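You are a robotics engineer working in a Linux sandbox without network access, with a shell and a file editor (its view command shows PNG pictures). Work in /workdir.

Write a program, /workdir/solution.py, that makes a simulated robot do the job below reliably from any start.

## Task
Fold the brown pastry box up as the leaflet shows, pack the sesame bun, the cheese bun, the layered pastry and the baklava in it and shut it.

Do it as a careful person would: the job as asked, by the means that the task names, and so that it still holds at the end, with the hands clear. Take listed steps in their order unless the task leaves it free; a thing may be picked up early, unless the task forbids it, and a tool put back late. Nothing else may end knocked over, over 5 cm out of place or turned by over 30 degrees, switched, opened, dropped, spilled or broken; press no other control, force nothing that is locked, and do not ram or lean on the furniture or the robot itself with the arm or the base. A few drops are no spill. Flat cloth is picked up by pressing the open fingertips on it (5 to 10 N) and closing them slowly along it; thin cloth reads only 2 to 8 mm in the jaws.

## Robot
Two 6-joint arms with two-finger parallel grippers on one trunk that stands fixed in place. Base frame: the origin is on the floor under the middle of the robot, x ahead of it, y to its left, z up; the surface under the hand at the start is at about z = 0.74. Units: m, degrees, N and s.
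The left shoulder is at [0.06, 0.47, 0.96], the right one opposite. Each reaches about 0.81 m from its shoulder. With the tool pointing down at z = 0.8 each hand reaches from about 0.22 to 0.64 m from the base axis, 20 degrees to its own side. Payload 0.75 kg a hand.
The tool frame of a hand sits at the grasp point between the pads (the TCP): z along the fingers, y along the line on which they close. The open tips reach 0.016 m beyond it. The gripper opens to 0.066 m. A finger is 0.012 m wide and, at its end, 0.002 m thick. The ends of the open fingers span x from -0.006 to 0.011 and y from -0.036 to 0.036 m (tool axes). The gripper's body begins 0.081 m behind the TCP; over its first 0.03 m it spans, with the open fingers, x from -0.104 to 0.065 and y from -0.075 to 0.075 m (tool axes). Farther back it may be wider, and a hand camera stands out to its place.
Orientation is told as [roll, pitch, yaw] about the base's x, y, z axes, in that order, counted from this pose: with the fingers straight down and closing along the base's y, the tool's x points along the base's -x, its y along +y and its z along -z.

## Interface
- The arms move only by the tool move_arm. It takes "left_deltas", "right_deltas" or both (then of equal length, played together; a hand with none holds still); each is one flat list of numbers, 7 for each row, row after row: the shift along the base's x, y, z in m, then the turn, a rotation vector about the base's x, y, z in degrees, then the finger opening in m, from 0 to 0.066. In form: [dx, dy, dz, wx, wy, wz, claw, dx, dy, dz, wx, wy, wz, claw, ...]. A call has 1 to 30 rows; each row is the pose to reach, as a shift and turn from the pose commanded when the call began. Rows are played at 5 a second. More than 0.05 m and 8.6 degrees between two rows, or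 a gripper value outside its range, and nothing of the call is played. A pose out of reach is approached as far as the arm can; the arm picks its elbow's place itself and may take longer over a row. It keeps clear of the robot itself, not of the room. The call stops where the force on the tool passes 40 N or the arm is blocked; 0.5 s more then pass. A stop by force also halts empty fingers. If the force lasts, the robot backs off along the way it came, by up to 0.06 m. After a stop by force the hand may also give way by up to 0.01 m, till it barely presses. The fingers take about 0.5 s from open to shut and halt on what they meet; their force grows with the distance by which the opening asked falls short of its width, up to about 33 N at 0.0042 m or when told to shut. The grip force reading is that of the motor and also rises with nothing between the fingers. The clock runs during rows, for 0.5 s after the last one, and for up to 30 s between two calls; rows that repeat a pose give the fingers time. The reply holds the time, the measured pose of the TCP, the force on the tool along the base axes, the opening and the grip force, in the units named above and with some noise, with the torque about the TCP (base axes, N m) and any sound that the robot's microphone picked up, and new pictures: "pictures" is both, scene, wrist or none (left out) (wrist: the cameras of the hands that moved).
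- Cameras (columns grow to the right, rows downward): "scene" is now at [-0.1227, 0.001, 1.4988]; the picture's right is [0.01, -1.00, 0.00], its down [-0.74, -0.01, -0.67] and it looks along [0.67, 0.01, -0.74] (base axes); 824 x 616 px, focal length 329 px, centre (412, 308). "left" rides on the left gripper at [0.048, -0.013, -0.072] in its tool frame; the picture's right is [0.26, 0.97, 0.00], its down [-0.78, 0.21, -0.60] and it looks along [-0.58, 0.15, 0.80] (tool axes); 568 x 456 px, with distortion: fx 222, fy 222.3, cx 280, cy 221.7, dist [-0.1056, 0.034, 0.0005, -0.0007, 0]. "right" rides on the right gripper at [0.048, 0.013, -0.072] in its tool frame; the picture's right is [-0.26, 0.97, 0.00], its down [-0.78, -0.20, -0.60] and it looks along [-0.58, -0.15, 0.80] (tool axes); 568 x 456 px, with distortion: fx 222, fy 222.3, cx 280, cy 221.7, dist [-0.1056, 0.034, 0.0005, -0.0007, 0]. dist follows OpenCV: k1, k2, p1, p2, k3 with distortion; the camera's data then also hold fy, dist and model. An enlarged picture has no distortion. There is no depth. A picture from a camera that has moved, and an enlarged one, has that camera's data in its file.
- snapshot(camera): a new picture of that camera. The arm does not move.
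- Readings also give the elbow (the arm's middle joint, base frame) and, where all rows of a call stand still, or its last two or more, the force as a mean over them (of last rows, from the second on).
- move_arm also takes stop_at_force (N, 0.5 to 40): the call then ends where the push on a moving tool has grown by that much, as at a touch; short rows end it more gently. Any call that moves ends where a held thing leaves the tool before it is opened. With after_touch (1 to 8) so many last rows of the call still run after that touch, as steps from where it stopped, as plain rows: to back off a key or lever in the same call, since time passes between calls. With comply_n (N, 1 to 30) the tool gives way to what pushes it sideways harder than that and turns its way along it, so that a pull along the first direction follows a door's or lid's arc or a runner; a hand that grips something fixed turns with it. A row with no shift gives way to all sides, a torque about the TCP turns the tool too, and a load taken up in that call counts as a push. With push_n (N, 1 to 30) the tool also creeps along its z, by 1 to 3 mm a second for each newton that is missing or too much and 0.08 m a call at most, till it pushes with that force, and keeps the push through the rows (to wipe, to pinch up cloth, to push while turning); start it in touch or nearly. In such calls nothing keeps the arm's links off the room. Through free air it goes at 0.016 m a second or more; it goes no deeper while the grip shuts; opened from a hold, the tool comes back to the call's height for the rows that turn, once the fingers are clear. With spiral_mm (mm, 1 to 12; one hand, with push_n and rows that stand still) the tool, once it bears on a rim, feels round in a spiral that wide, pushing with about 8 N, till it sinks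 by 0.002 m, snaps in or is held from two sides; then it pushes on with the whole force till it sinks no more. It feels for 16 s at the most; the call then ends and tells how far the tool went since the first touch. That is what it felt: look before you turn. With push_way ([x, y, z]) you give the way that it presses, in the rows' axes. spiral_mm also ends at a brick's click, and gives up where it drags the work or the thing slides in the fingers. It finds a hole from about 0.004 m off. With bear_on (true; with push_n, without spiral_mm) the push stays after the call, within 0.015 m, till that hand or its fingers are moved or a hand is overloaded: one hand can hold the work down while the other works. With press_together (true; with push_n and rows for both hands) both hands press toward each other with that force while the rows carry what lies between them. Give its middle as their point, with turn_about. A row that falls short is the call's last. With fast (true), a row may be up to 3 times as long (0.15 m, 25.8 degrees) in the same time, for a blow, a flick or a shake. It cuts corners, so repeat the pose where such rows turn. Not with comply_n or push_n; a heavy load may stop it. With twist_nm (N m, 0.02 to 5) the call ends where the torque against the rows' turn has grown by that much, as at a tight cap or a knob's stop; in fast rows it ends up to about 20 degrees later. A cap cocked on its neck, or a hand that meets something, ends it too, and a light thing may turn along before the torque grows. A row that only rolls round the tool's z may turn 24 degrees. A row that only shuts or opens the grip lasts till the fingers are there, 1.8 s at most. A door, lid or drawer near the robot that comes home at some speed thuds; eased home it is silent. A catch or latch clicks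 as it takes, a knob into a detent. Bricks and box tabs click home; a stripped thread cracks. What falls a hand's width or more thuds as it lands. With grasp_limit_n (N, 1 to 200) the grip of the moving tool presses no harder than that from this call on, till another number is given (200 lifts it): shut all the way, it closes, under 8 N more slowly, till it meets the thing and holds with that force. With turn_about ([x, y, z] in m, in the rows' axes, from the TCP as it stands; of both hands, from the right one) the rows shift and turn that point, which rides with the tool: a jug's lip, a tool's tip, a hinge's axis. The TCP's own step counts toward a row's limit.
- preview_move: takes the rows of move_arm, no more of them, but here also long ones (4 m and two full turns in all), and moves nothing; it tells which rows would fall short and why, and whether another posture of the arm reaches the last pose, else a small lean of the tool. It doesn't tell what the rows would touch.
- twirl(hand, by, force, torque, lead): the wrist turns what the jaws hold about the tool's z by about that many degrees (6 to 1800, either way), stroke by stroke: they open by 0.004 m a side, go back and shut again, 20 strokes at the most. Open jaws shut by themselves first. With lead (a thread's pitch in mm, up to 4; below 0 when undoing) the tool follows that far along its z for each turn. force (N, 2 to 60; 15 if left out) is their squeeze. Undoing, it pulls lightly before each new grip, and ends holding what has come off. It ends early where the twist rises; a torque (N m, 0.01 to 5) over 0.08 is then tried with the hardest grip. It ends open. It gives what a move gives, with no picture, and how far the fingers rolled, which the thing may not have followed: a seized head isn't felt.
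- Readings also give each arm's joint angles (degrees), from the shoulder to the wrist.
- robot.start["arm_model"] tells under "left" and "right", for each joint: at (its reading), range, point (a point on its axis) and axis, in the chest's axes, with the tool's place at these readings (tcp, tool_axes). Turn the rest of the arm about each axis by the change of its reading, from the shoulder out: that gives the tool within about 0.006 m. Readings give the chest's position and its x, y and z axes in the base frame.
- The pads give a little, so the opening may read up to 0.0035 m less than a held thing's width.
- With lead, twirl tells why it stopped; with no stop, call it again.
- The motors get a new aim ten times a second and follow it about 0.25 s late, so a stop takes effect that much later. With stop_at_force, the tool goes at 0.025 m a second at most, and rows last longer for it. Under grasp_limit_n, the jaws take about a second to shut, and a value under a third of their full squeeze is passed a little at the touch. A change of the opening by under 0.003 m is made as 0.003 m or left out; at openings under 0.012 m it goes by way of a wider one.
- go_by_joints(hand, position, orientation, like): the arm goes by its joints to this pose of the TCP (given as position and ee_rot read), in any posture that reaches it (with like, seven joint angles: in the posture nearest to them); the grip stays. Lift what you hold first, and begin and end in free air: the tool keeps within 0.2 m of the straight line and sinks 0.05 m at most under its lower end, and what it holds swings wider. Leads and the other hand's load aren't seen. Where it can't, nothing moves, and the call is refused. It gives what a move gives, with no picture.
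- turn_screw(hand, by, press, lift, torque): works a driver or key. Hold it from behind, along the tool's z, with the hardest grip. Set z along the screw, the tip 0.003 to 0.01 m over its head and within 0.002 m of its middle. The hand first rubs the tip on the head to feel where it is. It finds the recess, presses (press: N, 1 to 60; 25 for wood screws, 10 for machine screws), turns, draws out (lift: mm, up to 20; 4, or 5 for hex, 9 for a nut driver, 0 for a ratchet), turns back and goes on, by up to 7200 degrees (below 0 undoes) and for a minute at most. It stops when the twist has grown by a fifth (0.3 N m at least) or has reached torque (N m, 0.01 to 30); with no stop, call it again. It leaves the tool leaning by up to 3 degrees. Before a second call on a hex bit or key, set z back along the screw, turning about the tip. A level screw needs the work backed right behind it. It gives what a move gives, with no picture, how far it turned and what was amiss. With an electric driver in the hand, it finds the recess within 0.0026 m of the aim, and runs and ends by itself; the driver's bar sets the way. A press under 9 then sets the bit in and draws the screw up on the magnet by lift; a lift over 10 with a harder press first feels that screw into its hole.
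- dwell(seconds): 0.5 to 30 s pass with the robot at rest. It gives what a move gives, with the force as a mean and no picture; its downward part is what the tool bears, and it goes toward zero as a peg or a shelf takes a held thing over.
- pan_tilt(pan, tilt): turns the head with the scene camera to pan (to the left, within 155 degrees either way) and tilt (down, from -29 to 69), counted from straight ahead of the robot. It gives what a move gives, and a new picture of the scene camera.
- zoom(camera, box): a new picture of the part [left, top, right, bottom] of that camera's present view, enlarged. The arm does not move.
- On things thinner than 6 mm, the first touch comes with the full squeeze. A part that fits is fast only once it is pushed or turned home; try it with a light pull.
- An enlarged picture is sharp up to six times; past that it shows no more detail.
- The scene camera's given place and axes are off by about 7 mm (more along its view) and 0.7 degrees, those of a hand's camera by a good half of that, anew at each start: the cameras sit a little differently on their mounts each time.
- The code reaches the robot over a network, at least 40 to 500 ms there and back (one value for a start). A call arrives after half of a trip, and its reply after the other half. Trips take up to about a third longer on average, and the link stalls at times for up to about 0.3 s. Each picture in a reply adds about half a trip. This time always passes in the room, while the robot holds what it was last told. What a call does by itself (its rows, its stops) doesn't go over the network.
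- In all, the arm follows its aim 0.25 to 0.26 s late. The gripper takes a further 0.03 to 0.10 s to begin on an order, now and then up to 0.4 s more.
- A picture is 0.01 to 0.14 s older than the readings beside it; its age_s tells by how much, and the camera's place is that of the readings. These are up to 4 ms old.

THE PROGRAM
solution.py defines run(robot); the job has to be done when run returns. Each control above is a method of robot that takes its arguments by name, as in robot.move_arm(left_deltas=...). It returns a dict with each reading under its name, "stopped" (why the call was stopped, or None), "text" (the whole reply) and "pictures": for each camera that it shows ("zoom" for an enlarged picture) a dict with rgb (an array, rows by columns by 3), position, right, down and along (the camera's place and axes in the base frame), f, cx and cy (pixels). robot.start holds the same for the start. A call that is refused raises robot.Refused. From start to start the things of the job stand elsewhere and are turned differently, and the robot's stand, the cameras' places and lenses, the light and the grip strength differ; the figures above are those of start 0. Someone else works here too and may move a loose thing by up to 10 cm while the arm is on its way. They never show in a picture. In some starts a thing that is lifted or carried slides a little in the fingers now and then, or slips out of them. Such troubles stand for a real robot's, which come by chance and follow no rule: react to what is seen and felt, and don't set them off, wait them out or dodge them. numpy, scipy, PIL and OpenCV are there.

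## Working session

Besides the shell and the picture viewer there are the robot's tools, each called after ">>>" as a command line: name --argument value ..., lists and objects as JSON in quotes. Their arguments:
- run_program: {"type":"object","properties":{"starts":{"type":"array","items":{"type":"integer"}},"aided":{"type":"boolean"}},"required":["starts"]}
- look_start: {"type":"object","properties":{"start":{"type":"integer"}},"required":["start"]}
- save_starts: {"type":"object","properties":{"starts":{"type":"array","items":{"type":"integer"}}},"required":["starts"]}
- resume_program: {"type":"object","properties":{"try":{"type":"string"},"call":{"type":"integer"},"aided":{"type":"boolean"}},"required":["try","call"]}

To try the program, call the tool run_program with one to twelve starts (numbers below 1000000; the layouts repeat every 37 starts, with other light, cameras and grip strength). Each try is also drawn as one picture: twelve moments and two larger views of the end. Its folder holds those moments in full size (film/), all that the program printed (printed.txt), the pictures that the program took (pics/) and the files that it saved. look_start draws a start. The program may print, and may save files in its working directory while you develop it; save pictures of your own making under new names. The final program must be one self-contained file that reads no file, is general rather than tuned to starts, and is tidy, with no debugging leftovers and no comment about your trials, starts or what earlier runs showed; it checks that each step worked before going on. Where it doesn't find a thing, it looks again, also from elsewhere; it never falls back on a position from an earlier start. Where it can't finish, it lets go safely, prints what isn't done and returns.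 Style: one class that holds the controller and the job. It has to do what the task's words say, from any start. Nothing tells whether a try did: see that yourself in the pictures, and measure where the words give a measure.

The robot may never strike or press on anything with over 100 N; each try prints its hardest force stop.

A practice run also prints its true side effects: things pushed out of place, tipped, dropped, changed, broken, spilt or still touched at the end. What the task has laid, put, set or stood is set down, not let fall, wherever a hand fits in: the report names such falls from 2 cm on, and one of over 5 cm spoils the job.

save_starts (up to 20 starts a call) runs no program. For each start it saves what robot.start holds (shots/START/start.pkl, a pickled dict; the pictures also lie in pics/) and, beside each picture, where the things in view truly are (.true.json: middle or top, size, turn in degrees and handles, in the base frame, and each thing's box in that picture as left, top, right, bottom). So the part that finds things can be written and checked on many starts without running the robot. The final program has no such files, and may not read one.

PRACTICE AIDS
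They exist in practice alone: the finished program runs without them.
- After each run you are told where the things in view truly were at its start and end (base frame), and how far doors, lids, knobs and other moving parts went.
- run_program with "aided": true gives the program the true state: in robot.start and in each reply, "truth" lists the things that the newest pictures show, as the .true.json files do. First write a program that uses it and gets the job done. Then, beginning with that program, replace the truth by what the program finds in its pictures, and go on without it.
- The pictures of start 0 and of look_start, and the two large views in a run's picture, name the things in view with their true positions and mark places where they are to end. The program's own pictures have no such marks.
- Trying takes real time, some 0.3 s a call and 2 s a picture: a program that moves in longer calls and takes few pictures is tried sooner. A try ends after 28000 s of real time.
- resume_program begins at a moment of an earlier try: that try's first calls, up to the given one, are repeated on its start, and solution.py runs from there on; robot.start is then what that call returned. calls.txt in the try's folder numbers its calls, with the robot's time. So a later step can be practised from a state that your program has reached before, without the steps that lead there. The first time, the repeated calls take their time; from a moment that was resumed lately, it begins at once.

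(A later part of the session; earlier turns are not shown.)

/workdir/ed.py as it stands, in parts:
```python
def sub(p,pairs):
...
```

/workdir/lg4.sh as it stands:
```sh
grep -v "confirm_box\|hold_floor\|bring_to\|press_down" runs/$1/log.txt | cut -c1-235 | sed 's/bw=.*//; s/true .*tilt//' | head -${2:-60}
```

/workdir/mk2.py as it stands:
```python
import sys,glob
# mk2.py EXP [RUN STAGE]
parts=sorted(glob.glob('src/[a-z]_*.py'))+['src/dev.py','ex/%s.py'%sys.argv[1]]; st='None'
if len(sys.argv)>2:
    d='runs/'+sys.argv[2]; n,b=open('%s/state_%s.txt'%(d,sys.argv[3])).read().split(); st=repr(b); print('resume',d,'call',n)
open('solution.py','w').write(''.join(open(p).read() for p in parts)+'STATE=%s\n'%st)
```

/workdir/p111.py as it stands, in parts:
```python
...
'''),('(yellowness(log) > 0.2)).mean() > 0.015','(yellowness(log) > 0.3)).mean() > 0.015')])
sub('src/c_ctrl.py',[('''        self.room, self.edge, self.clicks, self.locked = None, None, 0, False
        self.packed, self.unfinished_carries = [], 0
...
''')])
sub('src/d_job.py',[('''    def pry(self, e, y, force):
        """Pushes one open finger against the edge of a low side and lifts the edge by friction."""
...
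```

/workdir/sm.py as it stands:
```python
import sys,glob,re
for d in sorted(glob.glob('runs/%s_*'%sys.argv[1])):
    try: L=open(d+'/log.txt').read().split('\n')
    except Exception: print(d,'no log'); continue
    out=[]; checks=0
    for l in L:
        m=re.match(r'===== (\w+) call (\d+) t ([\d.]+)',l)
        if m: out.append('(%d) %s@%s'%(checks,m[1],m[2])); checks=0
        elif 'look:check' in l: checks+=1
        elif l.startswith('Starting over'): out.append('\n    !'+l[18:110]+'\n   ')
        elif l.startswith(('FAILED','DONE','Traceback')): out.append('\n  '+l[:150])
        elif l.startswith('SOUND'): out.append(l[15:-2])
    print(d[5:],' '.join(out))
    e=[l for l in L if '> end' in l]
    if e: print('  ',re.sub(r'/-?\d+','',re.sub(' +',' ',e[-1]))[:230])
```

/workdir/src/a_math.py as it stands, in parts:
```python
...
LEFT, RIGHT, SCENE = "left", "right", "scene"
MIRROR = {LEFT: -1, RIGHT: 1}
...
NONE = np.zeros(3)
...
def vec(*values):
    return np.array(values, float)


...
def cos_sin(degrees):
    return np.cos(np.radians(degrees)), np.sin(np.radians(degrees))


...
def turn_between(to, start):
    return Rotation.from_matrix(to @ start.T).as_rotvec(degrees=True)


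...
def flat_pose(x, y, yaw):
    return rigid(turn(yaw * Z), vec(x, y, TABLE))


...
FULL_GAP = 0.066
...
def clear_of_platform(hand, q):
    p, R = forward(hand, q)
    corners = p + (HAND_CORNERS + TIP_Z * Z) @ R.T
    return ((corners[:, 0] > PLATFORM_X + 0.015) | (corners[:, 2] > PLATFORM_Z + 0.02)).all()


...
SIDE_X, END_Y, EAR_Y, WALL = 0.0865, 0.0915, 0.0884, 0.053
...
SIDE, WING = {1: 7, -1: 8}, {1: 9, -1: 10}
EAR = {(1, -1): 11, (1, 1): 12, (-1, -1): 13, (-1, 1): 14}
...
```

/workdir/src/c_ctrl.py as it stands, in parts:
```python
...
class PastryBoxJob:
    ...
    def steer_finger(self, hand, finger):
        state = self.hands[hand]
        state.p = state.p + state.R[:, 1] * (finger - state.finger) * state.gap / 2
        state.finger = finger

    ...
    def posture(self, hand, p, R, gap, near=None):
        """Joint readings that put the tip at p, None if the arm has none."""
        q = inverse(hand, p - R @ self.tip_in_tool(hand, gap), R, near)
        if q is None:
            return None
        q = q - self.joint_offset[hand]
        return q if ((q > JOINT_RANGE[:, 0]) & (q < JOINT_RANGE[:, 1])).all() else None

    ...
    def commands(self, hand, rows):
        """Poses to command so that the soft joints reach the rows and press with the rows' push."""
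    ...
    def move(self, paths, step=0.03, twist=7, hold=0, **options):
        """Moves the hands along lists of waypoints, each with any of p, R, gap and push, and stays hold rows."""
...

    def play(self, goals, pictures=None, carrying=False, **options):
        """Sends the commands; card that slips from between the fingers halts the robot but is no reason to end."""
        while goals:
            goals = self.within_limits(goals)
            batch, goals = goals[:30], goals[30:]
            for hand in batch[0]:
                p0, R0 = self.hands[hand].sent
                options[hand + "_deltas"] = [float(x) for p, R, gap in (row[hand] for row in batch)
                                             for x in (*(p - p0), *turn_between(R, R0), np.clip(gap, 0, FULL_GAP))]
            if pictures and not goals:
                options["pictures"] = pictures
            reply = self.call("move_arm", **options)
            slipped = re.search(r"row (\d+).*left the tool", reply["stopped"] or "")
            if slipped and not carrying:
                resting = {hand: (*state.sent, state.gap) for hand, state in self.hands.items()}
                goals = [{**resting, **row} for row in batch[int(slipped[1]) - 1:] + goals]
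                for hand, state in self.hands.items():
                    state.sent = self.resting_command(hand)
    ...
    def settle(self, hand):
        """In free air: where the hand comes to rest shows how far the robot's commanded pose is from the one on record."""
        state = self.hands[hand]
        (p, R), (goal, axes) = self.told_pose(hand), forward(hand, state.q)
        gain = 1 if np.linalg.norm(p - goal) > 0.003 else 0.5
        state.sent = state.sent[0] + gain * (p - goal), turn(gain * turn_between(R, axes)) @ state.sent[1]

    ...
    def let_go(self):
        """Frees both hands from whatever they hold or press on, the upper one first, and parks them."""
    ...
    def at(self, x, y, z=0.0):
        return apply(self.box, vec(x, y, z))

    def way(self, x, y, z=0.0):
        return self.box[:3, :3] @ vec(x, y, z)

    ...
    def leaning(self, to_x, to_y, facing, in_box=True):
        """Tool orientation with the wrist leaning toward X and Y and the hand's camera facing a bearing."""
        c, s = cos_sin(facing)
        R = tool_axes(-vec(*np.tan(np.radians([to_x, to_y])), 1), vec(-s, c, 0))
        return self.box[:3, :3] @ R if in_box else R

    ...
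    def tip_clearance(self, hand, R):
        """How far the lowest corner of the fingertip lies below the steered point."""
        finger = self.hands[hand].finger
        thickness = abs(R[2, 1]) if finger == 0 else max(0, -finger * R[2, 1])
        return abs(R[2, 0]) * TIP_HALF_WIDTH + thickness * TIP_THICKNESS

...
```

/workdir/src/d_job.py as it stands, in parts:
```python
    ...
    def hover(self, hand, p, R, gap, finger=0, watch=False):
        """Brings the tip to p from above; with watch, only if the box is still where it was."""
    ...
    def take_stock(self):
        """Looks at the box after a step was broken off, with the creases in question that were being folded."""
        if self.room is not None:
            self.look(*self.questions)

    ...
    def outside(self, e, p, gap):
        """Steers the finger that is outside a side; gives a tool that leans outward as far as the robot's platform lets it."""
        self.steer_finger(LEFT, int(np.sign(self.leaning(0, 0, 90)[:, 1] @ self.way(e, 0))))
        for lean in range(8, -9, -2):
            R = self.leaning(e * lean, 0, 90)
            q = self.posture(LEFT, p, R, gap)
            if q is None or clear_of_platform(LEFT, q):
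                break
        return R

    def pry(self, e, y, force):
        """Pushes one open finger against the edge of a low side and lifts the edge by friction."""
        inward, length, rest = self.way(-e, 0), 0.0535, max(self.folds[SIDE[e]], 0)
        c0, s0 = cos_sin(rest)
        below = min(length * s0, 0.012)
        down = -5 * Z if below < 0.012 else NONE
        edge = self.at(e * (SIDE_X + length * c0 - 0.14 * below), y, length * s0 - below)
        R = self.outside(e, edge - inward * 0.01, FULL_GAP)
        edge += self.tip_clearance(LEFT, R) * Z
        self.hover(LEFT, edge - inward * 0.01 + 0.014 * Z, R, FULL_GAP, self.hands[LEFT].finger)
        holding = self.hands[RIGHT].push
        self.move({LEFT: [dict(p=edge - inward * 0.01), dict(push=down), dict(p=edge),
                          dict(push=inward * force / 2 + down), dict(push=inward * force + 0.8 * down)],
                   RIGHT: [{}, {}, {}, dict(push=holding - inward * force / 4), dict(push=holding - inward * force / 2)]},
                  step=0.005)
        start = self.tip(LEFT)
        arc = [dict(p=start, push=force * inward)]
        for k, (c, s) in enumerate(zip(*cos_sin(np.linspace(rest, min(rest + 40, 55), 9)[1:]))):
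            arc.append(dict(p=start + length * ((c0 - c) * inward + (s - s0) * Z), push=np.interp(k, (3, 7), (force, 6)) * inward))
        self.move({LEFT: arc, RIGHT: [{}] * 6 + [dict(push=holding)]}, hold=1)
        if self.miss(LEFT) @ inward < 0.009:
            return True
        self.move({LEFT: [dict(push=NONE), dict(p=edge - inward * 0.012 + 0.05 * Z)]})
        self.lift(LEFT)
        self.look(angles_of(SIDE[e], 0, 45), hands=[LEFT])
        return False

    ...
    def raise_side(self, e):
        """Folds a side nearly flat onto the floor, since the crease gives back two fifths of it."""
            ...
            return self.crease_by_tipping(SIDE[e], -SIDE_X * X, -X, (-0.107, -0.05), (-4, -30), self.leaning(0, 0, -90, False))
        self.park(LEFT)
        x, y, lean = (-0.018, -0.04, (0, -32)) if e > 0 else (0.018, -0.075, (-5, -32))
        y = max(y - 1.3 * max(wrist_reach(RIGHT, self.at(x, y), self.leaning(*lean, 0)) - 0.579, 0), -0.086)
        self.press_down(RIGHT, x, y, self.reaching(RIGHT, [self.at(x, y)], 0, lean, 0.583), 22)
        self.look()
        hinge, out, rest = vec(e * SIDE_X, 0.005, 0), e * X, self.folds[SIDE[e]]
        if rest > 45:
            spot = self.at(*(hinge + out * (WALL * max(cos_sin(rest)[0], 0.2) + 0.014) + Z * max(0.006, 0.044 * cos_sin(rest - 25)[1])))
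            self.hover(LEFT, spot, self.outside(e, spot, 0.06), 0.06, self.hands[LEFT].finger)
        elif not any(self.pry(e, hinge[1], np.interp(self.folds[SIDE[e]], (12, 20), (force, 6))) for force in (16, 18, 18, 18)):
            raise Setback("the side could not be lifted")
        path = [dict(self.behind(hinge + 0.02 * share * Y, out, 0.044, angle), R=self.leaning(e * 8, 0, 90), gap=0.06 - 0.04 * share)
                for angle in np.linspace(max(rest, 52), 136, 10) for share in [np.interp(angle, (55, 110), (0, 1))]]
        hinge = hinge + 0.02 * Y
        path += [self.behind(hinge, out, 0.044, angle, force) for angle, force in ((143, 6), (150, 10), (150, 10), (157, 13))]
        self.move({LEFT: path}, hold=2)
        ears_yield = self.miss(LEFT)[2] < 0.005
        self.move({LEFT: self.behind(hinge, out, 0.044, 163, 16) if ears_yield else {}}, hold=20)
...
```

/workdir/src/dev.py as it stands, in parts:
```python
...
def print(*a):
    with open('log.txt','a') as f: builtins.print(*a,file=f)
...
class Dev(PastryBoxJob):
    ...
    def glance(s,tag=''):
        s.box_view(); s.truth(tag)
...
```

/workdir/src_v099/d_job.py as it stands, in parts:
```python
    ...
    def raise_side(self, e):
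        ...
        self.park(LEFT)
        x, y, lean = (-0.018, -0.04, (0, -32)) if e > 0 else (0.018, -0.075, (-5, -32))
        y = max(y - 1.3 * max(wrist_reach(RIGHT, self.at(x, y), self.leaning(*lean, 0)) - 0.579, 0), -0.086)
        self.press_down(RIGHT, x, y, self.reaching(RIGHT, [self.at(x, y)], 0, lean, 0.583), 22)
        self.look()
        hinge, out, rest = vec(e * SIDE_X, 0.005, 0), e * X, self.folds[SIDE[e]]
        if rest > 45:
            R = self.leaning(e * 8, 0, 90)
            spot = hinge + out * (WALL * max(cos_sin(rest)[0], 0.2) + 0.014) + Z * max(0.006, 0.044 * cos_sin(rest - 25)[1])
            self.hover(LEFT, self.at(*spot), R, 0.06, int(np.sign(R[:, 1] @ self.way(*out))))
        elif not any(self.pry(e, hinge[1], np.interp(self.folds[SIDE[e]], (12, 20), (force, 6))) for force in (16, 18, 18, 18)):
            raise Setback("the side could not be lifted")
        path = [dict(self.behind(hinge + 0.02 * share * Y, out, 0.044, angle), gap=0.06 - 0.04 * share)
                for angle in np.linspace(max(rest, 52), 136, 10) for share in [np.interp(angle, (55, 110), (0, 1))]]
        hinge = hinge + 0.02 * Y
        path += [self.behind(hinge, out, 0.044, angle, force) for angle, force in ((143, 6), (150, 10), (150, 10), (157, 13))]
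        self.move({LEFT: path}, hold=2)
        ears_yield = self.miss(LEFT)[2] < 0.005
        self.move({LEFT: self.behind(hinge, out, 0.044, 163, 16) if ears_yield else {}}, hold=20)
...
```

>>> resume_program --try "runs/099_start24" --call 195 --aided true

```text
start 24: the program ran to its end; ended at 519 s after 26 calls; force stops 0; side effects: none; picture: runs/112_start24/film.png
truly, at the start (base frame, m): brown pastry box middle [0.403, -0.021, 0.741], turned 15.0 degrees; sesame bun middle [0.332, -0.276, 0.759], turned -139.0 degrees; brown pastry box inside top [0.402, -0.019, 0.743], turned 15.0 degrees; cheese bun middle [0.338, -0.408, 0.759], turned -139.0 degrees; layered pastry middle [0.27, -0.329, 0.757], turned -139.0 degrees; baklava middle [0.4, -0.355, 0.756], turned -139.0 degrees; brown pastry box left side middle [0.293, -0.049, 0.741], turned to 0.0 degrees (shut 90.0, open 0.0); brown pastry box left back ear middle [0.264, 0.065, 0.741], turned to 0.0 degrees (shut 90.0, open 0.0); brown pastry box back wall middle [0.373, 0.094, 0.741], turned to -0.0 degrees (shut 90.0, open 0.0); pastry pan middle [0.335, -0.342, 0.744], turned -139.0 degrees; brown pastry box left front ear middle [0.323, -0.163, 0.741], turned to -0.0 degrees (shut 90.0, open 0.0); brown pastry box front wall middle [0.432, -0.135, 0.741], turned to -0.0 degrees (shut 90.0, open 0.0); brown pastry box left lid wing middle [0.244, 0.181, 0.741], turned to 0.0 degrees (shut 90.0, open 0.0); brown pastry box wall top middle [0.44, -0.164, 0.741], turned to -0.0 degrees (shut 90.0, open 0.0); brown pastry box lid middle [0.344, 0.203, 0.741], turned to 0.0 degrees (shut 90.0, open 0.0); brown pastry box right side middle [0.512, 0.008, 0.741],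 turned to 0.0 degrees (shut 90.0, open 0.0)
truly, at the end (base frame, m): brown pastry box middle [0.361, 0.156, 0.741], turned 1.0 degrees; sesame bun middle [0.332, -0.276, 0.759], turned -139.0 degrees; brown pastry box inside top [0.361, 0.158, 0.743], turned 1.0 degrees; cheese bun middle [0.338, -0.408, 0.759], turned -139.0 degrees; layered pastry middle [0.27, -0.329, 0.757], turned -139.0 degrees; baklava middle [0.4, -0.355, 0.756], turned -139.0 degrees; brown pastry box lid flap middle [0.356, 0.495, 0.746], turned to 0.1 degrees (shut 90.0, open 0.0); brown pastry box left lid wing middle [0.255, 0.389, 0.745], turned to 1.3 degrees (shut 90.0, open 0.0); brown pastry box lid middle [0.358, 0.387, 0.745], turned to -1.9 degrees (shut 90.0, open 0.0); pastry pan middle [0.335, -0.342, 0.744], turned -139.0 degrees; brown pastry box right lid wing middle [0.461, 0.392, 0.745], turned to 0.1 degrees (shut 90.0, open 0.0); brown pastry box left back ear middle [0.303, 0.244, 0.768], turned to 88.1 degrees (shut 90.0, open 0.0); brown pastry box back wall middle [0.359, 0.274, 0.743], turned to 2.4 degrees (shut 90.0, open 0.0); red napkin middle [0.579, 0.575, 0.761], its own corners [[0.563, 0.575, 0.751], [0.668, 0.58, 0.741], [0.531, 0.512, 0.752], [0.474, 0.561, 0.741]], 18% lying open; brown pastry box right back ear middle [0.417, 0.246, 0.768], turned to 87.7 degrees (shut 90.0, open 0.0)
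truly, parts that move: brown pastry box left side turns from 90 (shut) to 0 (open) degrees: 0 at the start, 0 to 90 on the way, 90 at the end; brown pastry box left back ear turns from 90 (shut) to 0 (open) degrees: 0 at the start, 0 to 88.3 on the way, 88.1 at the end; brown pastry box back wall turns from 90 (shut) to 0 (open) degrees: -0 at the start, -0 to 2.4 on the way, 2.4 at the end; brown pastry box left front ear turns from 90 (shut) to 0 (open) degrees: -0 at the start, -0 to 90.1 on the way, 89.6 at the end; brown pastry box front wall turns from 90 (shut) to 0 (open) degrees: -0 at the start, -0 to 90.5 on the way, 89.6 at the end; brown pastry box left lid wing turns from 90 (shut) to 0 (open) degrees: 0 at the start, 0 to 1.3 on the way, 1.3 at the end; brown pastry box wall top turns from 90 (shut) to 0 (open) degrees: -0 at the start, -0 to 94.3 on the way, 79.7 at the end; brown pastry box lid turns from 90 (shut) to 0 (open) degrees: 0 at the start, -2.1 to 0 on the way, -1.9 at the end
```

```bash
cd /workdir && sh lg4.sh 112_start24 50
```

```text
SETTLE left [ 4.3 -2.9  6.3]
  > look:experiment [163]  0 est-true [-0.2  0.2] -0.1 q 0.87 fw=-0.0/49 top=-0.1/21 in=0.0/67 
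[166] hover:1100 l B [-2.2 26.4 20.6] err [-2.1  0.4  1.5] F [1.3 0.1 1.2] g 0.0 q [ 30  30 111  41  42  92]
[170] hover:1100 r B [  -1.2 -118.3   79.9] err [-1.2  1.4  0.3] F [0.1 0.9 1.8] g 64.4 q [48 37 94 61 28  0]
[171] stand_front_wall_up:1412 r B [ -3.5 -51.9  71. ] err [-3.5 -0.8 -2.1] F [ -7.  -18.8   9.1] g 56.2 q [54 47 76 48 31 19]
[171] stand_front_wall_up:1412 l B [-2.2 27.   3.9] err [-2.2  0.9 -1.3] F [-0.1  5.2 20.2] g 0.0 q [ 30  32 111  42  41  90]
  > up [172]  0 est-true [-0.2 -0.9] -0.1  fw=90.5/49 top=52.9/21 in=33.3/67 
STOPPED stopped in row 8 (right hand): the held thing left the tool; the commanded pose is now the measured one []
STOPPED stopped in row 7 (right hand): the held thing left the tool; the commanded pose is now the measured one []
STOPPED stopped in row 7 (right hand): the held thing left the tool; the commanded pose is now the measured one []
[176] roll_inner_wall:1425 r B [  1.1 -81.9  23.9] err [1.1 0.6 3.4] F [ 2.6  6.6 -2. ] g 10.4 q [ 70  59  53 -33  59  86]
[176] roll_inner_wall:1425 l B [-1.9 28.1  4. ] err [-1.9  2.  -1.2] F [-0.2  1.1 14.5] g 0.0 q [ 30  32 111  42  40  90]
[177] roll_inner_wall:1426 r B [  1.1 -83.1  23.6] err [ 1.1 -0.6  3.1] F [ -3.8 -13.6   7.2] g 8.3 q [ 70  60  52 -33  60  86]
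[178] roll_inner_wall:1429 r B [  0.  -87.2  22.2] err [-1.1  0.  -1.5] F [1.9 5.2 0.5] g 10.1 q [ 70  60  53 -33  59  86]
[179] draw_down:1437 r B [ -0.2 -87.3  22.2] err [-1.3 -0.1 -1.4] F [1.9 4.4 0.1] g 10.1 q [ 70  60  53 -33  59  86]
[180] draw_down:1437 r B [ -0.2 -87.6  22.4] err [-1.3 -0.4 -1.3] F [3.  6.2 0.2] g 8.6 q [ 70  60  53 -33  59  86]
SOUND ['heard: click, click']
[181] draw_down:1440 r B [  0.1 -87.4  15.4] err [-1.  -0.2  2.4] F [ 0.4 -1.6 19.1] g 9.0 q [ 71  60  52 -34  59  86]
[182] leave_front_wall:1446 r B [ -0.2 -85.8  15.9] err [-1.3  0.4 -3.1] F [-0.6 -0.3 -2.8] g 49.7 q [ 71  61  51 -33  60  86]
SETTLE left [ 3.2 -3.5  7.1]
  > look:check [187]  0 est-true [-0.4  0.1] -0.2 q 0.80 fw=89.6?/86 top=79.7?/64 in=99.4?/93 
  > end [188]  0 est-true [-0.4  0.1] -0.2  fw=89.6?/86 top=79.7?/64 in=99.4?/93 
DONE 2
```

```bash
cd /workdir && python3 mk2.py full
```

```text
(no output)
```

>>> run_program --starts '[31,27,28,61]' --aided true

```text
start 31: the program ran to its end; ended at 547 s after 256 calls; force stops 7, the hardest at 43 N; side effects: none; picture: runs/113_start31/film.png
truly, at the start (base frame, m): brown pastry box middle [0.278, 0.052, 0.741], turned 22.0 degrees; sesame bun middle [0.366, -0.245, 0.759], turned -83.0 degrees; brown pastry box inside top [0.277, 0.053, 0.743], turned 22.0 degrees; cheese bun middle [0.478, -0.315, 0.759], turned -83.0 degrees; layered pastry middle [0.375, -0.327, 0.757], turned -83.0 degrees; baklava middle [0.469, -0.233, 0.756], turned -83.0 degrees; pastry pan middle [0.422, -0.28, 0.744], turned -83.0 degrees; brown pastry box front wall middle [0.322, -0.058, 0.741], turned to -0.0 degrees (shut 90.0, open 0.0); brown pastry box left side middle [0.173, 0.009, 0.741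], turned to 0.0 degrees (shut 90.0, open 0.0); brown pastry box wall top middle [0.334, -0.086, 0.741], turned to -0.0 degrees (shut 90.0, open 0.0); brown pastry box right side middle [0.383, 0.094, 0.741], turned to -0.0 degrees (shut 90.0, open 0.0); brown pastry box left front ear middle [0.217, -0.1, 0.741], turned to -0.0 degrees (shut 90.0, open 0.0); brown pastry box inner wall middle [0.345, -0.113, 0.741], turned to -0.0 degrees (shut 90.0, open 0.0); brown pastry box back wall middle [0.234, 0.161, 0.741], turned to -0.0 degrees (shut 90.0, open 0.0); brown pastry box right front ear middle [0.427, -0.015, 0.741], turned to -0.0 degrees (shut 90.0, open 0.0); pastry box leaflet middle [0.564, 0.059, 0.873], turned -92.0 degrees
truly, at the end (base frame, m): brown pastry box middle [0.374, 0.183, 0.741], turned -2.0 degrees; sesame bun middle [0.366, -0.245, 0.759], turned -83.0 degrees; brown pastry box inside top [0.374, 0.185, 0.743], turned -2.0 degrees; cheese bun middle [0.478, -0.315, 0.759], turned -83.0 degrees; layered pastry middle [0.375, -0.327, 0.757], turned -83.0 degrees; baklava middle [0.469, -0.233, 0.756], turned -83.0 degrees; brown pastry box lid flap middle [0.384, 0.522, 0.744], turned to 0.1 degrees (shut 90.0, open 0.0); brown pastry box left lid wing middle [0.278, 0.42, 0.744], turned to 1.3 degrees (shut 90.0, open 0.0); brown pastry box lid middle [0.381, 0.414, 0.744], turned to -2.3 degrees (shut 90.0, open 0.0); brown pastry box left back ear middle [0.266, 0.304, 0.75], turned to 0.1 degrees (shut 90.0, open 0.0); brown pastry box right lid wing middle [0.483, 0.415, 0.744], turned to 0.1 degrees (shut 90.0, open 0.0); red napkin middle [0.529, 0.625, 0.761], its own corners [[0.513, 0.625, 0.751], [0.618, 0.63, 0.741], [0.481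, 0.562, 0.752], [0.424, 0.611, 0.741]], 18% lying open; brown pastry box back wall middle [0.377, 0.301, 0.743], turned to 2.4 degrees (shut 90.0, open 0.0); brown pastry box right back ear middle [0.484, 0.29, 0.768], turned to -41.0 degrees (shut 90.0, open 0.0); pastry pan middle [0.422, -0.28, 0.744], turned -83.0 degrees
truly, parts that move: brown pastry box front wall turns from 90 (shut) to 0 (open) degrees: -0 at the start, -0 to 3.8 on the way, 0 at the end; brown pastry box left side turns from 90 (shut) to 0 (open) degrees: 0 at the start, 0 to 48.6 on the way, 19.5 at the end; brown pastry box wall top turns from 90 (shut) to 0 (open) degrees: -0 at the start, -0.1 to -0 on the way, -0.1 at the end; brown pastry box right side turns from 90 (shut) to 0 (open) degrees: -0 at the start, -0 to 160.5 on the way, 88.8 at the end; brown pastry box left front ear turns from 90 (shut) to 0 (open) degrees: -0 at the start, -0 to 0.1 on the way, 0 at the end; brown pastry box inner wall turns from 90 (shut) to 0 (open) degrees: -0 at the start, -0 to 0.1 on the way, 0.1 at the end; brown pastry box back wall turns from 90 (shut) to 0 (open) degrees: -0 at the start, -0 to 18.4 on the way, 2.4 at the end; brown pastry box right front ear turns from 90 (shut) to 0 (open) degrees: -0 at the start, -76.8 to -0 on the way, -16.6 at the end

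start 27: the program ran to its end; ended at 1067 s after 439 calls; force stops 0; side effects: none; picture: runs/113_start27/film.png
truly, at the start (base frame, m): brown pastry box middle [0.296, 0.02, 0.741], turned -11.0 degrees; sesame bun middle [0.405, -0.283, 0.759], turned -102.0 degrees; brown pastry box inside top [0.297, 0.022, 0.743], turned -11.0 degrees; cheese bun middle [0.49, -0.384, 0.759], turned -102.0 degrees; layered pastry middle [0.388, -0.363, 0.757], turned -102.0 degrees; baklava middle [0.506, -0.304, 0.756], turned -102.0 degrees; brown pastry box front wall middle [0.274, -0.096, 0.741], turned to -0.0 degrees (shut 90.0, open 0.0); brown pastry box left side middle [0.185, 0.042, 0.741], turned to -0.0 degrees (shut 90.0, open 0.0); brown pastry box wall top middle [0.268, -0.125, 0.741], turned to -0.0 degrees (shut 90.0, open 0.0); brown pastry box right side middle [0.408, -0.001, 0.741], turned to 0.0 degrees (shut 90.0, open 0.0); brown pastry box right front ear middle [0.385, -0.117, 0.741], turned to -0.0 degrees (shut 90.0, open 0.0); brown pastry box inner wall middle [0.263, -0.154, 0.741], turned to -0.0 degrees (shut 90.0, open 0.0); brown pastry box back wall middle [0.319, 0.136, 0.741], turned to -0.0 degrees (shut 90.0, open 0.0); brown pastry box left back ear middle [0.208, 0.157, 0.741], turned to 0.0 degrees (shut 90.0, open 0.0); brown pastry box right back ear middle [0.43, 0.114, 0.741], turned to 0.0 degrees (shut 90.0, open 0.0); pastry pan middle [0.447, -0.333, 0.744], turned -102.0 degrees
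truly, at the end (base frame, m): brown pastry box middle [0.356, 0.111, 0.741], turned -3.0 degrees; brown pastry box inside top [0.356, 0.113, 0.743], turned -3.0 degrees; pastry pan middle [0.447, -0.333, 0.744], turned -102.0 degrees; red napkin middle [0.579, 0.575, 0.761], its own corners [[0.563, 0.575, 0.751], [0.668, 0.58, 0.741], [0.531, 0.512, 0.752], [0.474, 0.561, 0.741]], 18% lying open; brown pastry box left back ear middle [0.303, 0.203, 0.768], turned to 89.5 degrees (shut 90.0, open 0.0); brown pastry box back wall middle [0.36, 0.204, 0.768], turned to 87.6 degrees (shut 90.0, open 0.0); brown pastry box right back ear middle [0.417, 0.197, 0.768], turned to 89.5 degrees (shut 90.0, open 0.0)
truly, parts that move: brown pastry box front wall turns from 90 (shut) to 0 (open) degrees: -0 at the start, -3.4 to 90.5 on the way, 89.5 at the end; brown pastry box left side turns from 90 (shut) to 0 (open) degrees: -0 at the start, -0 to 161 on the way, 89.8 at the end; brown pastry box wall top turns from 90 (shut) to 0 (open) degrees: -0 at the start, -0.1 to 95 on the way, 93.8 at the end; brown pastry box right side turns from 90 (shut) to 0 (open) degrees: 0 at the start, 0 to 160.2 on the way, 89.8 at the end; brown pastry box right front ear turns from 90 (shut) to 0 (open) degrees: -0 at the start, -75.7 to 151.5 on the way, 89.6 at the end; brown pastry box inner wall turns from 90 (shut) to 0 (open) degrees: -0 at the start, -0 to 109.8 on the way, 85.4 at the end; brown pastry box back wall turns from 90 (shut) to 0 (open) degrees: -0 at the start, -0.2 to 87.6 on the way, 87.6 at the end; brown pastry box left back ear turns from 90 (shut) to 0 (open) degrees: 0 at the start, -78.2 to 156 on the way, 89.5 at the end

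start 28: the program ran to its end; ended at 1165 s after 448 calls; force stops 0; side effects: none; picture: runs/113_start28/film.png
truly, at the start (base frame, m): brown pastry box middle [0.267, 0.039, 0.741], turned -17.0 degrees; sesame bun middle [0.468, -0.407, 0.759], turned 89.0 degrees; brown pastry box inside top [0.267, 0.041, 0.743], turned -17.0 degrees; cheese bun middle [0.365, -0.324, 0.759], turned 89.0 degrees; layered pastry middle [0.469, -0.325, 0.757], turned 89.0 degrees; baklava middle [0.364, -0.406, 0.756], turned 89.0 degrees; brown pastry box front wall middle [0.231, -0.074, 0.741], turned to -0.0 degrees (shut 90.0, open 0.0); brown pastry box right side middle [0.375, 0.005, 0.741], turned to 0.0 degrees (shut 90.0, open 0.0); brown pastry box right front ear middle [0.339, -0.107, 0.741], turned to -0.0 degrees (shut 90.0, open 0.0); brown pastry box wall top middle [0.222, -0.102, 0.741], turned to -0.0 degrees (shut 90.0, open 0.0); brown pastry box inner wall middle [0.214, -0.13, 0.741], turned to -0.0 degrees (shut 90.0, open 0.0); brown pastry box left side middle [0.159, 0.073, 0.741], turned to 0.0 degrees (shut 90.0, open 0.0); brown pastry box back wall middle [0.302, 0.152, 0.741], turned to -0.0 degrees (shut 90.0, open 0.0); brown pastry box right back ear middle [0.409, 0.118, 0.741], turned to 0.0 degrees (shut 90.0, open 0.0); brown pastry box left back ear middle [0.194, 0.185, 0.741], turned to 0.0 degrees (shut 90.0, open 0.0); pastry pan middle [0.417, -0.366, 0.744], turned 89.0 degrees
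truly, at the end (base frame, m): brown pastry box middle [0.354, 0.109, 0.741], turned 0.0 degrees; brown pastry box inside top [0.354, 0.11, 0.743], turned 0.0 degrees; pastry pan middle [0.417, -0.366, 0.744], turned 89.0 degrees; red napkin middle [0.529, 0.576, 0.76], its own corners [[0.513, 0.574, 0.75], [0.618, 0.58, 0.741], [0.481, 0.517, 0.748], [0.424, 0.561, 0.74]], 18% lying open; brown pastry box left back ear middle [0.296, 0.197, 0.768], turned to 89.5 degrees (shut 90.0, open 0.0); brown pastry box back wall middle [0.353, 0.201, 0.768], turned to 87.5 degrees (shut 90.0, open 0.0); brown pastry box right back ear middle [0.41, 0.197, 0.768], turned to 89.5 degrees (shut 90.0, open 0.0)
truly, parts that move: brown pastry box front wall turns from 90 (shut) to 0 (open) degrees: -0 at the start, -2.1 to 90.5 on the way, 89.5 at the end; brown pastry box right side turns from 90 (shut) to 0 (open) degrees: 0 at the start, 0 to 160 on the way, 90 at the end; brown pastry box right front ear turns from 90 (shut) to 0 (open) degrees: -0 at the start, -75.1 to 154 on the way, 89.6 at the end; brown pastry box wall top turns from 90 (shut) to 0 (open) degrees: -0 at the start, -0.1 to 96.3 on the way, 94.8 at the end; brown pastry box inner wall turns from 90 (shut) to 0 (open) degrees: -0 at the start, -0 to 109.7 on the way, 84.4 at the end; brown pastry box left side turns from 90 (shut) to 0 (open) degrees: 0 at the start, 0 to 154.2 on the way, 89.8 at the end; brown pastry box back wall turns from 90 (shut) to 0 (open) degrees: -0 at the start, -0.2 to 87.5 on the way, 87.5 at the end; brown pastry box right back ear turns from 90 (shut) to 0 (open) degrees: 0 at the start, -75 to 155.2 on the way, 89.5 at the end

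start 61: the program ran to its end; ended at 1032 s after 430 calls; force stops 0; side effects: none; picture: runs/113_start61/film.png
truly, at the start (base frame, m): brown pastry box middle [0.403, -0.021, 0.741], turned 15.0 degrees; sesame bun middle [0.332, -0.276, 0.759], turned -139.0 degrees; brown pastry box inside top [0.402, -0.019, 0.743], turned 15.0 degrees; cheese bun middle [0.338, -0.408, 0.759], turned -139.0 degrees; layered pastry middle [0.27, -0.329, 0.757], turned -139.0 degrees; baklava middle [0.4, -0.355, 0.756], turned -139.0 degrees; brown pastry box left side middle [0.293, -0.049, 0.741], turned to 0.0 degrees (shut 90.0, open 0.0); brown pastry box left back ear middle [0.264, 0.064, 0.741], turned to 0.0 degrees (shut 90.0, open 0.0); brown pastry box left front ear middle [0.323, -0.163, 0.741], turned to -0.0 degrees (shut 90.0, open 0.0); brown pastry box back wall middle [0.373, 0.094, 0.741], turned to -0.0 degrees (shut 90.0, open 0.0); brown pastry box front wall middle [0.432, -0.135, 0.741], turned to -0.0 degrees (shut 90.0, open 0.0); brown pastry box wall top middle [0.44, -0.164, 0.741], turned to -0.0 degrees (shut 90.0, open 0.0); pastry pan middle [0.335, -0.342, 0.744], turned -139.0 degrees; brown pastry box inner wall middle [0.447, -0.193, 0.741], turned to -0.0 degrees (shut 90.0, open 0.0); brown pastry box left lid wing middle [0.244, 0.18, 0.741], turned to 0.0 degrees (shut 90.0, open 0.0); brown pastry box right side middle [0.512, 0.008, 0.741], turned to 0.0 degrees (shut 90.0, open 0.0)
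truly, at the end (base frame, m): brown pastry box middle [0.349, 0.104, 0.741], turned 0.0 degrees; brown pastry box inside top [0.349, 0.106, 0.743], turned 0.0 degrees; pastry pan middle [0.335, -0.342, 0.744], turned -139.0 degrees; red napkin middle [0.579, 0.575, 0.761], its own corners [[0.563, 0.574, 0.751], [0.668, 0.58, 0.741], [0.531, 0.512, 0.752], [0.474, 0.561, 0.741]], 18% lying open; brown pastry box back wall middle [0.348, 0.197, 0.768], turned to 87.6 degrees (shut 90.0, open 0.0); brown pastry box left back ear middle [0.291, 0.192, 0.768], turned to 89.5 degrees (shut 90.0, open 0.0); brown pastry box right back ear middle [0.406, 0.193, 0.768], turned to 89.5 degrees (shut 90.0, open 0.0)
truly, parts that move: brown pastry box left side turns from 90 (shut) to 0 (open) degrees: 0 at the start, 0 to 160.4 on the way, 89.6 at the end; brown pastry box left back ear turns from 90 (shut) to 0 (open) degrees: 0 at the start, -76.3 to 155.8 on the way, 89.5 at the end; brown pastry box left front ear turns from 90 (shut) to 0 (open) degrees: -0 at the start, -76.4 to 152.8 on the way, 89.6 at the end; brown pastry box back wall turns from 90 (shut) to 0 (open) degrees: -0 at the start, -0.1 to 87.6 on the way, 87.6 at the end; brown pastry box front wall turns from 90 (shut) to 0 (open) degrees: -0 at the start, -3.5 to 90.5 on the way, 89.5 at the end; brown pastry box wall top turns from 90 (shut) to 0 (open) degrees: -0 at the start, -0.1 to 94.9 on the way, 92.4 at the end; brown pastry box inner wall turns from 90 (shut) to 0 (open) degrees: -0 at the start, -0 to 109.8 on the way, 86.8 at the end; brown pastry box left lid wing turns from 90 (shut) to 0 (open) degrees: 0 at the start, 0 to 158.8 on the way, 89.4 at the end
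```

```bash
cd /workdir; python3 sm.py 113 | cut -c1-250 | head -70
```

```text
113_start27 (0) s0@0 (0) s1@19 (3) s2@127 (4) s3@172 click, click (4) s4@247 (3) s5@281 (4) s6@319 (1) s7@331 (5) s8@418 (1) end@438 
  DONE t 1060.1
    > end [439] true [0.356, 0.111, 0.741] -3.0 tilt 0 est-true [-0.6 1.8] -2.7 fw=89.5? top=93.8? in=85.4? bw=88 lid=93? flap=87? S+=90? S-=90? W+=89? W-=88? E+f=90? E+b=90 E-f=90? E-b=90
113_start28 (0) s0@0 (0) s1@19 (3) s2@117 (4) s3@172 click, click (4) s4@257 (3) s5@291 (4) s6@328 (1) s7@340 (5) s8@427 (1) end@447 
  DONE t 1157.8
    > end [448] true [0.354, 0.109, 0.741] 0.0 tilt 0 est-true [-3. -2.5] -0.4 fw=89.5? top=94.8? in=84.4? bw=88 lid=92? flap=88? S+=90? S-=90? W+=90? W-=90? E+f=90? E+b=90 E-f=90? E-b=90
113_start31 (0) s0@0 (0) s1@19 
    !the arm was stopped: stopped in row 8 (left hand): the force on the tool passed its limit at
    
    !the arm was stopped: stopped in row 8 (left hand): the force on the tool passed its limit at
    
    !the arm was stopped: stopped in row 8 (left hand): the force on the tool passed its limit at
    
    !the arm was stopped: stopped in row 7 (left hand): the force on the tool passed its limit at
    
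    !the arm was stopped: stopped in row 8 (left hand): the force on the tool passed its limit at
    
    !the arm was stopped: stopped in row 8 (left hand): the force on the tool passed its limit at
    
    !the arm was stopped: stopped in row 7 (left hand): the force on the tool passed its limit at
    
  FAILED raising the sides a side does not stay up
    > end [256] true [0.374, 0.183, 0.741] -2.0 tilt 0 est-true [ 9.4 -5.8] -2.2 bw=2 lid=-2 S+=89? S-=20? W-=1 E+f=-17? E+b=-41 E-f=0? E-b=0
113_start61 (0) s0@0 (0) s1@19 (3) s2@117 (4) s3@162 click, click (4) s4@237 (3) s5@271 (4) s6@308 (1) s7@320 (5) s8@409 (1) end@429 
  DONE t 1026.5
    > end [430] true [0.349, 0.104, 0.741] 0.0 tilt 0 est-true [-3.6 -1.8] 0.1 fw=89.5? top=92.4? in=86.8? bw=88 lid=92? flap=88? S+=90? S-=90? W+=90? W-=89? E+f=90? E+b=90 E-f=90? E-b=90
```

```bash
cd /workdir && sed -n 86,118p runs/113_start31/log.txt | cut -c1-250; grep -A3 "pack_one.*g 6\|pack_one.*g 5" runs/113_start28/log.txt | cut -c1-200 | head -12; grep "MOVED\|down " runs/113_start28/log.txt | cut -c1-160 | head -20
```

```text
[94] crease_by_tipping:1254 l B [84.7 49.4 40.4] err [-0.4 -0.6  0.4] F [-3.6  2.2  0.9] g 2.0 q [ 33  37  88  -7  57 -59]
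[95] release_wall:1176 l B [84.6 49.2 39.9] err [-0.6 -0.8 -0.1] F [-4.5  1.5  0.8] g 26.0 q [ 33  37  88  -7  58 -59]
  > look:check [103] true [0.372, 0.186, 0.741] -1.0 tilt 0 est-true [10.2 -6.4] -1.5 q 0.74 bw=3/0 lid=-1/0 S+=90?/92 S-=19?/19 W-=1/0 E+f=-16?/-41 E+b=-41/-41 E-b=0/-1
  bring_to [385. 180.   0.] from [382.2 179.6  -1.5]
  > look:confirm_box [105] true [0.372, 0.186, 0.741] -1.0 tilt 0 est-true [ 9.1 -6.3] -1.2 q 0.80 bw=3/0 lid=-1/0 S+=90/92 S-=19/19 W-=1/0 E+f=-16/-41 E+b=-41/-41 E-b=0/-1
[106] hover:1100 r B [ 15.9 -75.4  17.6] err [-2.8 -0.2 -0.9] F [-0.8 -1.4  2.1] g 0.0 q [54 59 55 26 40 39]
[107] press_down:1115 r B [ 17.4 -74.2   5.9] err [-1.2  1.   1.4] F [ 0.1 -1.9 29.3] g 0.0 q [54 61 54 27 39 38]
  > look:raise_side [108] true [0.373, 0.186, 0.741] -1.0 tilt 0 est-true [ 9.6 -5.7] -1.6 q 0.78 bw=3/0 lid=-1?/0 S+=90/92 S-=19/19 W-=1?/0 E+f=-16/-41 E+b=-41/-41 E-b=0?/-1
[110] hover:1100 l B [-147.4    6.5   18.6] err [-1.9  1.5 -0.7] F [ 0.1 -1.2  0.2] g 65.9 q [ 52  26 117   1  45 132]
STOPPED stopped in row 8 (left hand): the force on the tool passed its limit at 40 N (the readings are from after the stop); the commanded pose is now the measured one []
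[111] pry:1280 l B [-145.4    5.9   15.4] err [0. 0. 0.] F [-1.4 -0.6  5.2] g 65.4 q [ 51  27 116   2  46 131]
[111] pry:1280 r B [ 17.1 -73.6   6.7] err [0. 0. 0.] F [1.2 1.8 0.5] g 0.0 q [54 61 54 27 38 38]
Starting over, as the arm was stopped: stopped in row 8 (left hand): the force on the tool passed its limit at 40 N (the readings are from after the stop); the commanded pose is now the measured one.
[112] let_go:904 l B [-107.9    5.3   38.2] err [ 0.5 -0.5 -1.6] F [-0.8 -0.2 -3.2] g 65.9 q [ 51  24 114   2  51 131]
[115] let_go:904 r B [ 19.9 -82.6  49.8] err [ 5.1  7.1 17.9] F [ 4.8  7.3 -2. ] g 14.0 q [53 54 60 28 38 36]
SETTLE right [ 1.9  4.5 16.5]
  > look:take_stock [119] true [0.373, 0.184, 0.741] -1.0 tilt 0 est-true [ 9.4 -2.2] -2.0 q 0.74 bw=3/0 lid=-2/0 S+=90?/92 S-=19?/17 W-=1/0 E+f=-17?/-41 E+b=-41/-41 E-f=0?/2
  bring_to [385. 180.   0.] from [382.4 181.8  -2. ]
  > look:confirm_box [121] true [0.373, 0.184, 0.741] -1.0 tilt 0 est-true [ 9.1 -5.9] -1.8 q 0.80 bw=3/0 lid=-2/0 S+=90/92 S-=19/17 W-=1/0 E+f=-17/-41 E+b=-41/-41 E-f=0/2
[122] hover:1100 r B [ 15.7 -72.   17.2] err [-2.3 -0.6 -1.3] F [-2.5 -3.4  2.6] g 0.0 q [54 60 54 25 41 41]
[123] press_down:1115 r B [ 17.  -70.4   6. ] err [-1.   1.   1.5] F [-2.9 -3.3 24.2] g 0.0 q [54 61 53 26 39 40]
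  > look:raise_side [124] true [0.373, 0.185, 0.741] -1.0 tilt 0 est-true [ 9.4 -2.2] -2.1 q 0.78 bw=3/0 lid=-2?/0 S+=90/92 S-=19/17 W-=1?/0 E+f=-17/-41 E+b=-41/-41 E-f=0/2
[126] hover:1100 l B [-145.6    5.    18.3] err [0.4 0.  0.7] F [ 0.3 -0.2  0.8] g 65.9 q [ 51  26 117   1  45 132]
STOPPED stopped in row 8 (left hand): the force on the tool passed its limit at 40 N (the readings are from after the stop); the commanded pose is now the measured one []
[127] pry:1280 l B [-143.7    4.2   15. ] err [0. 0. 0.] F [ 0.9 -1.2  2.3] g 65.7 q [ 51  27 116   2  46 131]
[127] pry:1280 r B [ 18.3 -73.9   6.7] err [0. 0. 0.] F [ 1.4  2.8 -0.1] g 0.0 q [54 61 53 26 39 40]
Starting over, as the arm was stopped: stopped in row 8 (left hand): the force on the tool passed its limit at 40 N (the readings are from after the stop); the commanded pose is now the measured one.
[128] let_go:904 l B [-105.8    5.1   37.7] err [ 0.9  0.8 -1.9] F [ 0.  -0.4 -1. ] g 65.7 q [ 50  23 115   1  50 131]
[131] let_go:904 r B [ 20.7 -85.5  48.2] err [ 4.6  4.4 16.2] F [ 4.7  7.1 -2.7] g 14.0 q [54 54 60 27 39 38]
SETTLE right [ 3.9  5.9 17.9]
  > look:take_stock [135] true [0.372, 0.183, 0.741] -1.0 tilt 0 est-true [10.2 -2.2] -2.4 q 0.77 bw=3/0 lid=-2/0 S+=90?/92 S-=19?/16 W-=1/0 E+f=-18?/-41 E+b=-41/-41 E-f=0?/1
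  bring_to [385. 180.   0.] from [382.2 180.8  -2.4]
  > look:confirm_box [137] true [0.372, 0.183, 0.741] -1.0 tilt 0 est-true [ 9.  -5.9] -1.9 q 0.75 bw=3/0 lid=-2/0 S+=90/92 S-=19/16 W-=1/0 E+f=-18/-41 E+b=-41/-41 E-f=0?/1
[361] pack_one:1725 r B [  85.5 -495.1   10.4] err [ 0.3 -1.7 -1.6] F [-4.4 -0.2  2.3] g 65.9 q [ 8 45 85  8 76  6]
[362] pack_one:1728 r B [  85.7 -495.5   10.4] err [ 0.5 -2.1 -1.6] F [-3.9 -0.7  1.1] g 45.2 q [ 7 45 84  8 76  6]
MOVED sesame bun [362..363] [-55. 523.  70.]
[363] pack_one:1733 r B [33.3 27.5 81.8] err [ 2.3 -1.5 -0.2] F [-4.6 -8.7  0.7] g 45.2 q [ 58  60  40  16  52 142]
--
[365] pack_one:1738 r B [30.6 27.5 11.1] err [-0.4 -1.5 -1.9] F [-1.8 -2.8  0.6] g 59.2 q [ 58  66  42  18  44 139]
[366] pack_one:1740 r B [31.2 30.3 93.6] err [0.2 1.3 0.6] F [ 0.6  0.8 -2.8] g 59.2 q [ 58  59  38  16  54 142]
  > look:check [371] true [0.355, 0.104, 0.741] 1.0 tilt 0 est-true [-1.5 -2.8] -0.4 q 0.79 fw=89.5?/90 top=94.8?/90 in=84.4?/90 bw=32/30 lid=23/24 flap=81/81 S+=90? S-=90?/90 W+=90/93 W-=90/90 E+f=90
  bring_to [350. 100.   0.] from [353.5 101.2  -0.4]
  pastries [('bun', '0.71', 'r0.26', 'l0', 'ses [-2.4 -3.2] dyaw -7 B[34.3 32.1 18. ]'), ('bak', '0.97', 'r0.28', 'l0', 'bak [-9.7 -5.2] dyaw -0 B[  14.2 -507.1   16. ]'), ('bun', '0.93', 'r0.16', 'l0
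--
[380] pack_one:1725 r B [   6.5 -428.8   12.2] err [-0.7 -0.5  0.2] F [ 1.4 -1.3  1.2] g 66.1 q [ 28  20 127  -7  27  33]
MOVED pastry box leaflet [44..69] [5. 0. 0.]
  down bun 0.99 lift 0.000 ses [-9.2 -5.5] dyaw -1 B[ 117.4 -507.7   19. ]
MOVED sesame bun [358..359] [-23.  19.   0.]
  down bun 0.97 lift 0.000 ses [-9.2 -4.6] dyaw 0 B[  94.3 -488.8   19. ]
MOVED layered pastry [360..361] [2. 4. 0.]
MOVED sesame bun [362..363] [-55. 523.  70.]
MOVED sesame bun [363..364] [ -2.   0. -70.]
  down bun 0.95 lift 0.000 che [-7.5 -3.3] dyaw 1 B[  14.6 -425.1   19. ]
  down bun 0.98 lift 0.000 che [-7.4 -3.2] dyaw 1 B[  14.6 -425.1   19. ]
MOVED cheese bun [381..382] [-41. 399.  66.]
MOVED cheese bun [382..383] [ -1.   4. -62.]
MOVED cheese bun [383..384] [ 0.  0. -5.]
  down layered pastry 0.92 lift 0.000 lay [-8.3 -4.6] dyaw -0 B[ 121.  -421.2   17. ]
  down layered pastry 0.95 lift 0.000 lay [-8.5 -4.5] dyaw -0 B[ 121.  -421.2   17. ]
MOVED layered pastry [399..400] [-149.  466.   68.]
MOVED layered pastry [400..401] [ -1.   1. -64.]
MOVED layered pastry [401..402] [ 0.  0. -5.]
  down baklava 0.95 lift 0.000 bak [-9.  -3.3] dyaw -1 B[  15.6 -506.9   16. ]
  down baklava 0.96 lift 0.000 bak [-9.4 -3.1] dyaw -1 B[  15.6 -506.9   16. ]
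MOVED baklava [418..419] [ 29. 469.  70.]
```

```bash
cd /workdir && cat > p114.py <<'EOF'
from ed import sub
sub('src/c_ctrl.py',[('''            for hand in batch[0]:
                p0, R0 = self.hands[hand].sent
                options[hand + "_deltas"] = [float(x) for p, R, gap in (row[hand] for row in batch)
                                             for x in (*(p - p0), *turn_between(R, R0), np.clip(gap, 0, FULL_GAP))]
''','''            for hand in batch[0]:
                options.update(self.deltas(hand, [row[hand] for row in batch]))
'''),('''    def play(self, goals''','''    def deltas(self, hand, poses):
        p0, R0 = self.hands[hand].sent
        return {hand + "_deltas": [float(x) for p, R, gap in poses for x in (*(p - p0), *turn_between(R, R0), np.clip(gap, 0, FULL_GAP))]}

    def meets_robot(self, hand, p, R, gap):
        """Whether the robot's own body is in the way of a tip that comes down to p."""
        poses, _ = self.commands(hand, [dict(p=p + up * Z, R=R, gap=gap, push=NONE) for up in (0.1, 0)])
        return "robot's body" in self.call("preview_move", **self.deltas(hand, poses))["text"]

    def play(self, goals''')])
sub('src/d_job.py',[('''        """Steers the finger that is outside a side; gives a tool that leans outward as far as the robot's platform lets it."""
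        self.steer_finger(LEFT, int(np.sign(self.leaning(0, 0, 90)[:, 1] @ self.way(e, 0))))
        for lean in range(8, -9, -2):
            R = self.leaning(e * lean, 0, 90)
            q = self.posture(LEFT, p, R, gap)
            if q is None or clear_of_platform(LEFT, q):
                break
        return R
''','''        """Tip and tool for the finger outside a side; close to the robot the hand leans out less and stays higher."""
        self.steer_finger(LEFT, int(np.sign(self.leaning(0, 0, 90)[:, 1] @ self.way(e, 0))))
        for lean, up in ((8, 0), (4, 0), (4, 0.003), (1, 0.003), (1, 0.005), (1, 0.007), (1, 0.009)):
            R = self.leaning(e * lean, 0, 90)
            spot = p + (up + self.tip_clearance(LEFT, R)) * Z
            if e > 0 or not self.meets_robot(LEFT, spot - vec(0.002, 0, 0.001), R, gap):
                break
        return spot, R
'''),('''        edge = self.at(e * (SIDE_X + length * c0 - 0.14 * below), y, length * s0 - below)
        R = self.outside(e, edge - inward * 0.01, FULL_GAP)
        edge += self.tip_clearance(LEFT, R) * Z
        self.hover(LEFT, edge - inward * 0.01 + 0.014 * Z, R, FULL_GAP, self.hands[LEFT].finger)
        holding = self.hands[RIGHT].push
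        self.move({LEFT: [dict(p=edge - inward * 0.01), dict(push=down), dict(p=edge),
''','''        spot, R = self.outside(e, self.at(e * (SIDE_X + length * c0 - 0.14 * below + 0.01), y, length * s0 - below), FULL_GAP)
        self.hover(LEFT, spot + 0.014 * Z, R, FULL_GAP, self.hands[LEFT].finger)
        holding = self.hands[RIGHT].push
        self.move({LEFT: [dict(p=spot), dict(push=down), dict(p=spot + inward * 0.01),
'''),('dict(p=edge - inward * 0.012 + 0.05 * Z)','dict(p=spot - inward * 0.002 + 0.05 * Z)'),
('''            spot = self.at(*(hinge + out * (WALL * max(cos_sin(rest)[0], 0.2) + 0.014) + Z * max(0.006, 0.044 * cos_sin(rest - 25)[1])))
            self.hover(LEFT, spot, self.outside(e, spot, 0.06), 0.06, self.hands[LEFT].finger)
''','''            spot = hinge + out * (WALL * max(cos_sin(rest)[0], 0.2) + 0.014) + Z * max(0.006, 0.044 * cos_sin(rest - 25)[1])
            self.hover(LEFT, *self.outside(e, self.at(*spot), 0.06), 0.06, self.hands[LEFT].finger)
''')])
EOF
python3 p114.py; cat > ex/r31.py <<'EOF'
def experiment(b):
    for h in MIRROR: b.settle(h)
    b.box=flat_pose(.382,.18,-1.5); b.folds[[SIDE[1],SIDE[-1],EAR[1,1],EAR[1,-1]]]=92,19,-41,-41
    old=b.call
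    def call(c,**k):
        r=old(c,**k)
        if c=='preview_move': print('PREVIEW',r['text'][:200].replace('\n',' / '))
        return r
    b.call=call
    try: b.raise_side(-1)
    except Setback as e: print('SETBACK',e); b.let_go(); b.take_stock()
    b.glance('end'); print('DONE')
EOF
python3 mk2.py r31 113_start31 s1
```

```text
resume runs/113_start31 call 19
```

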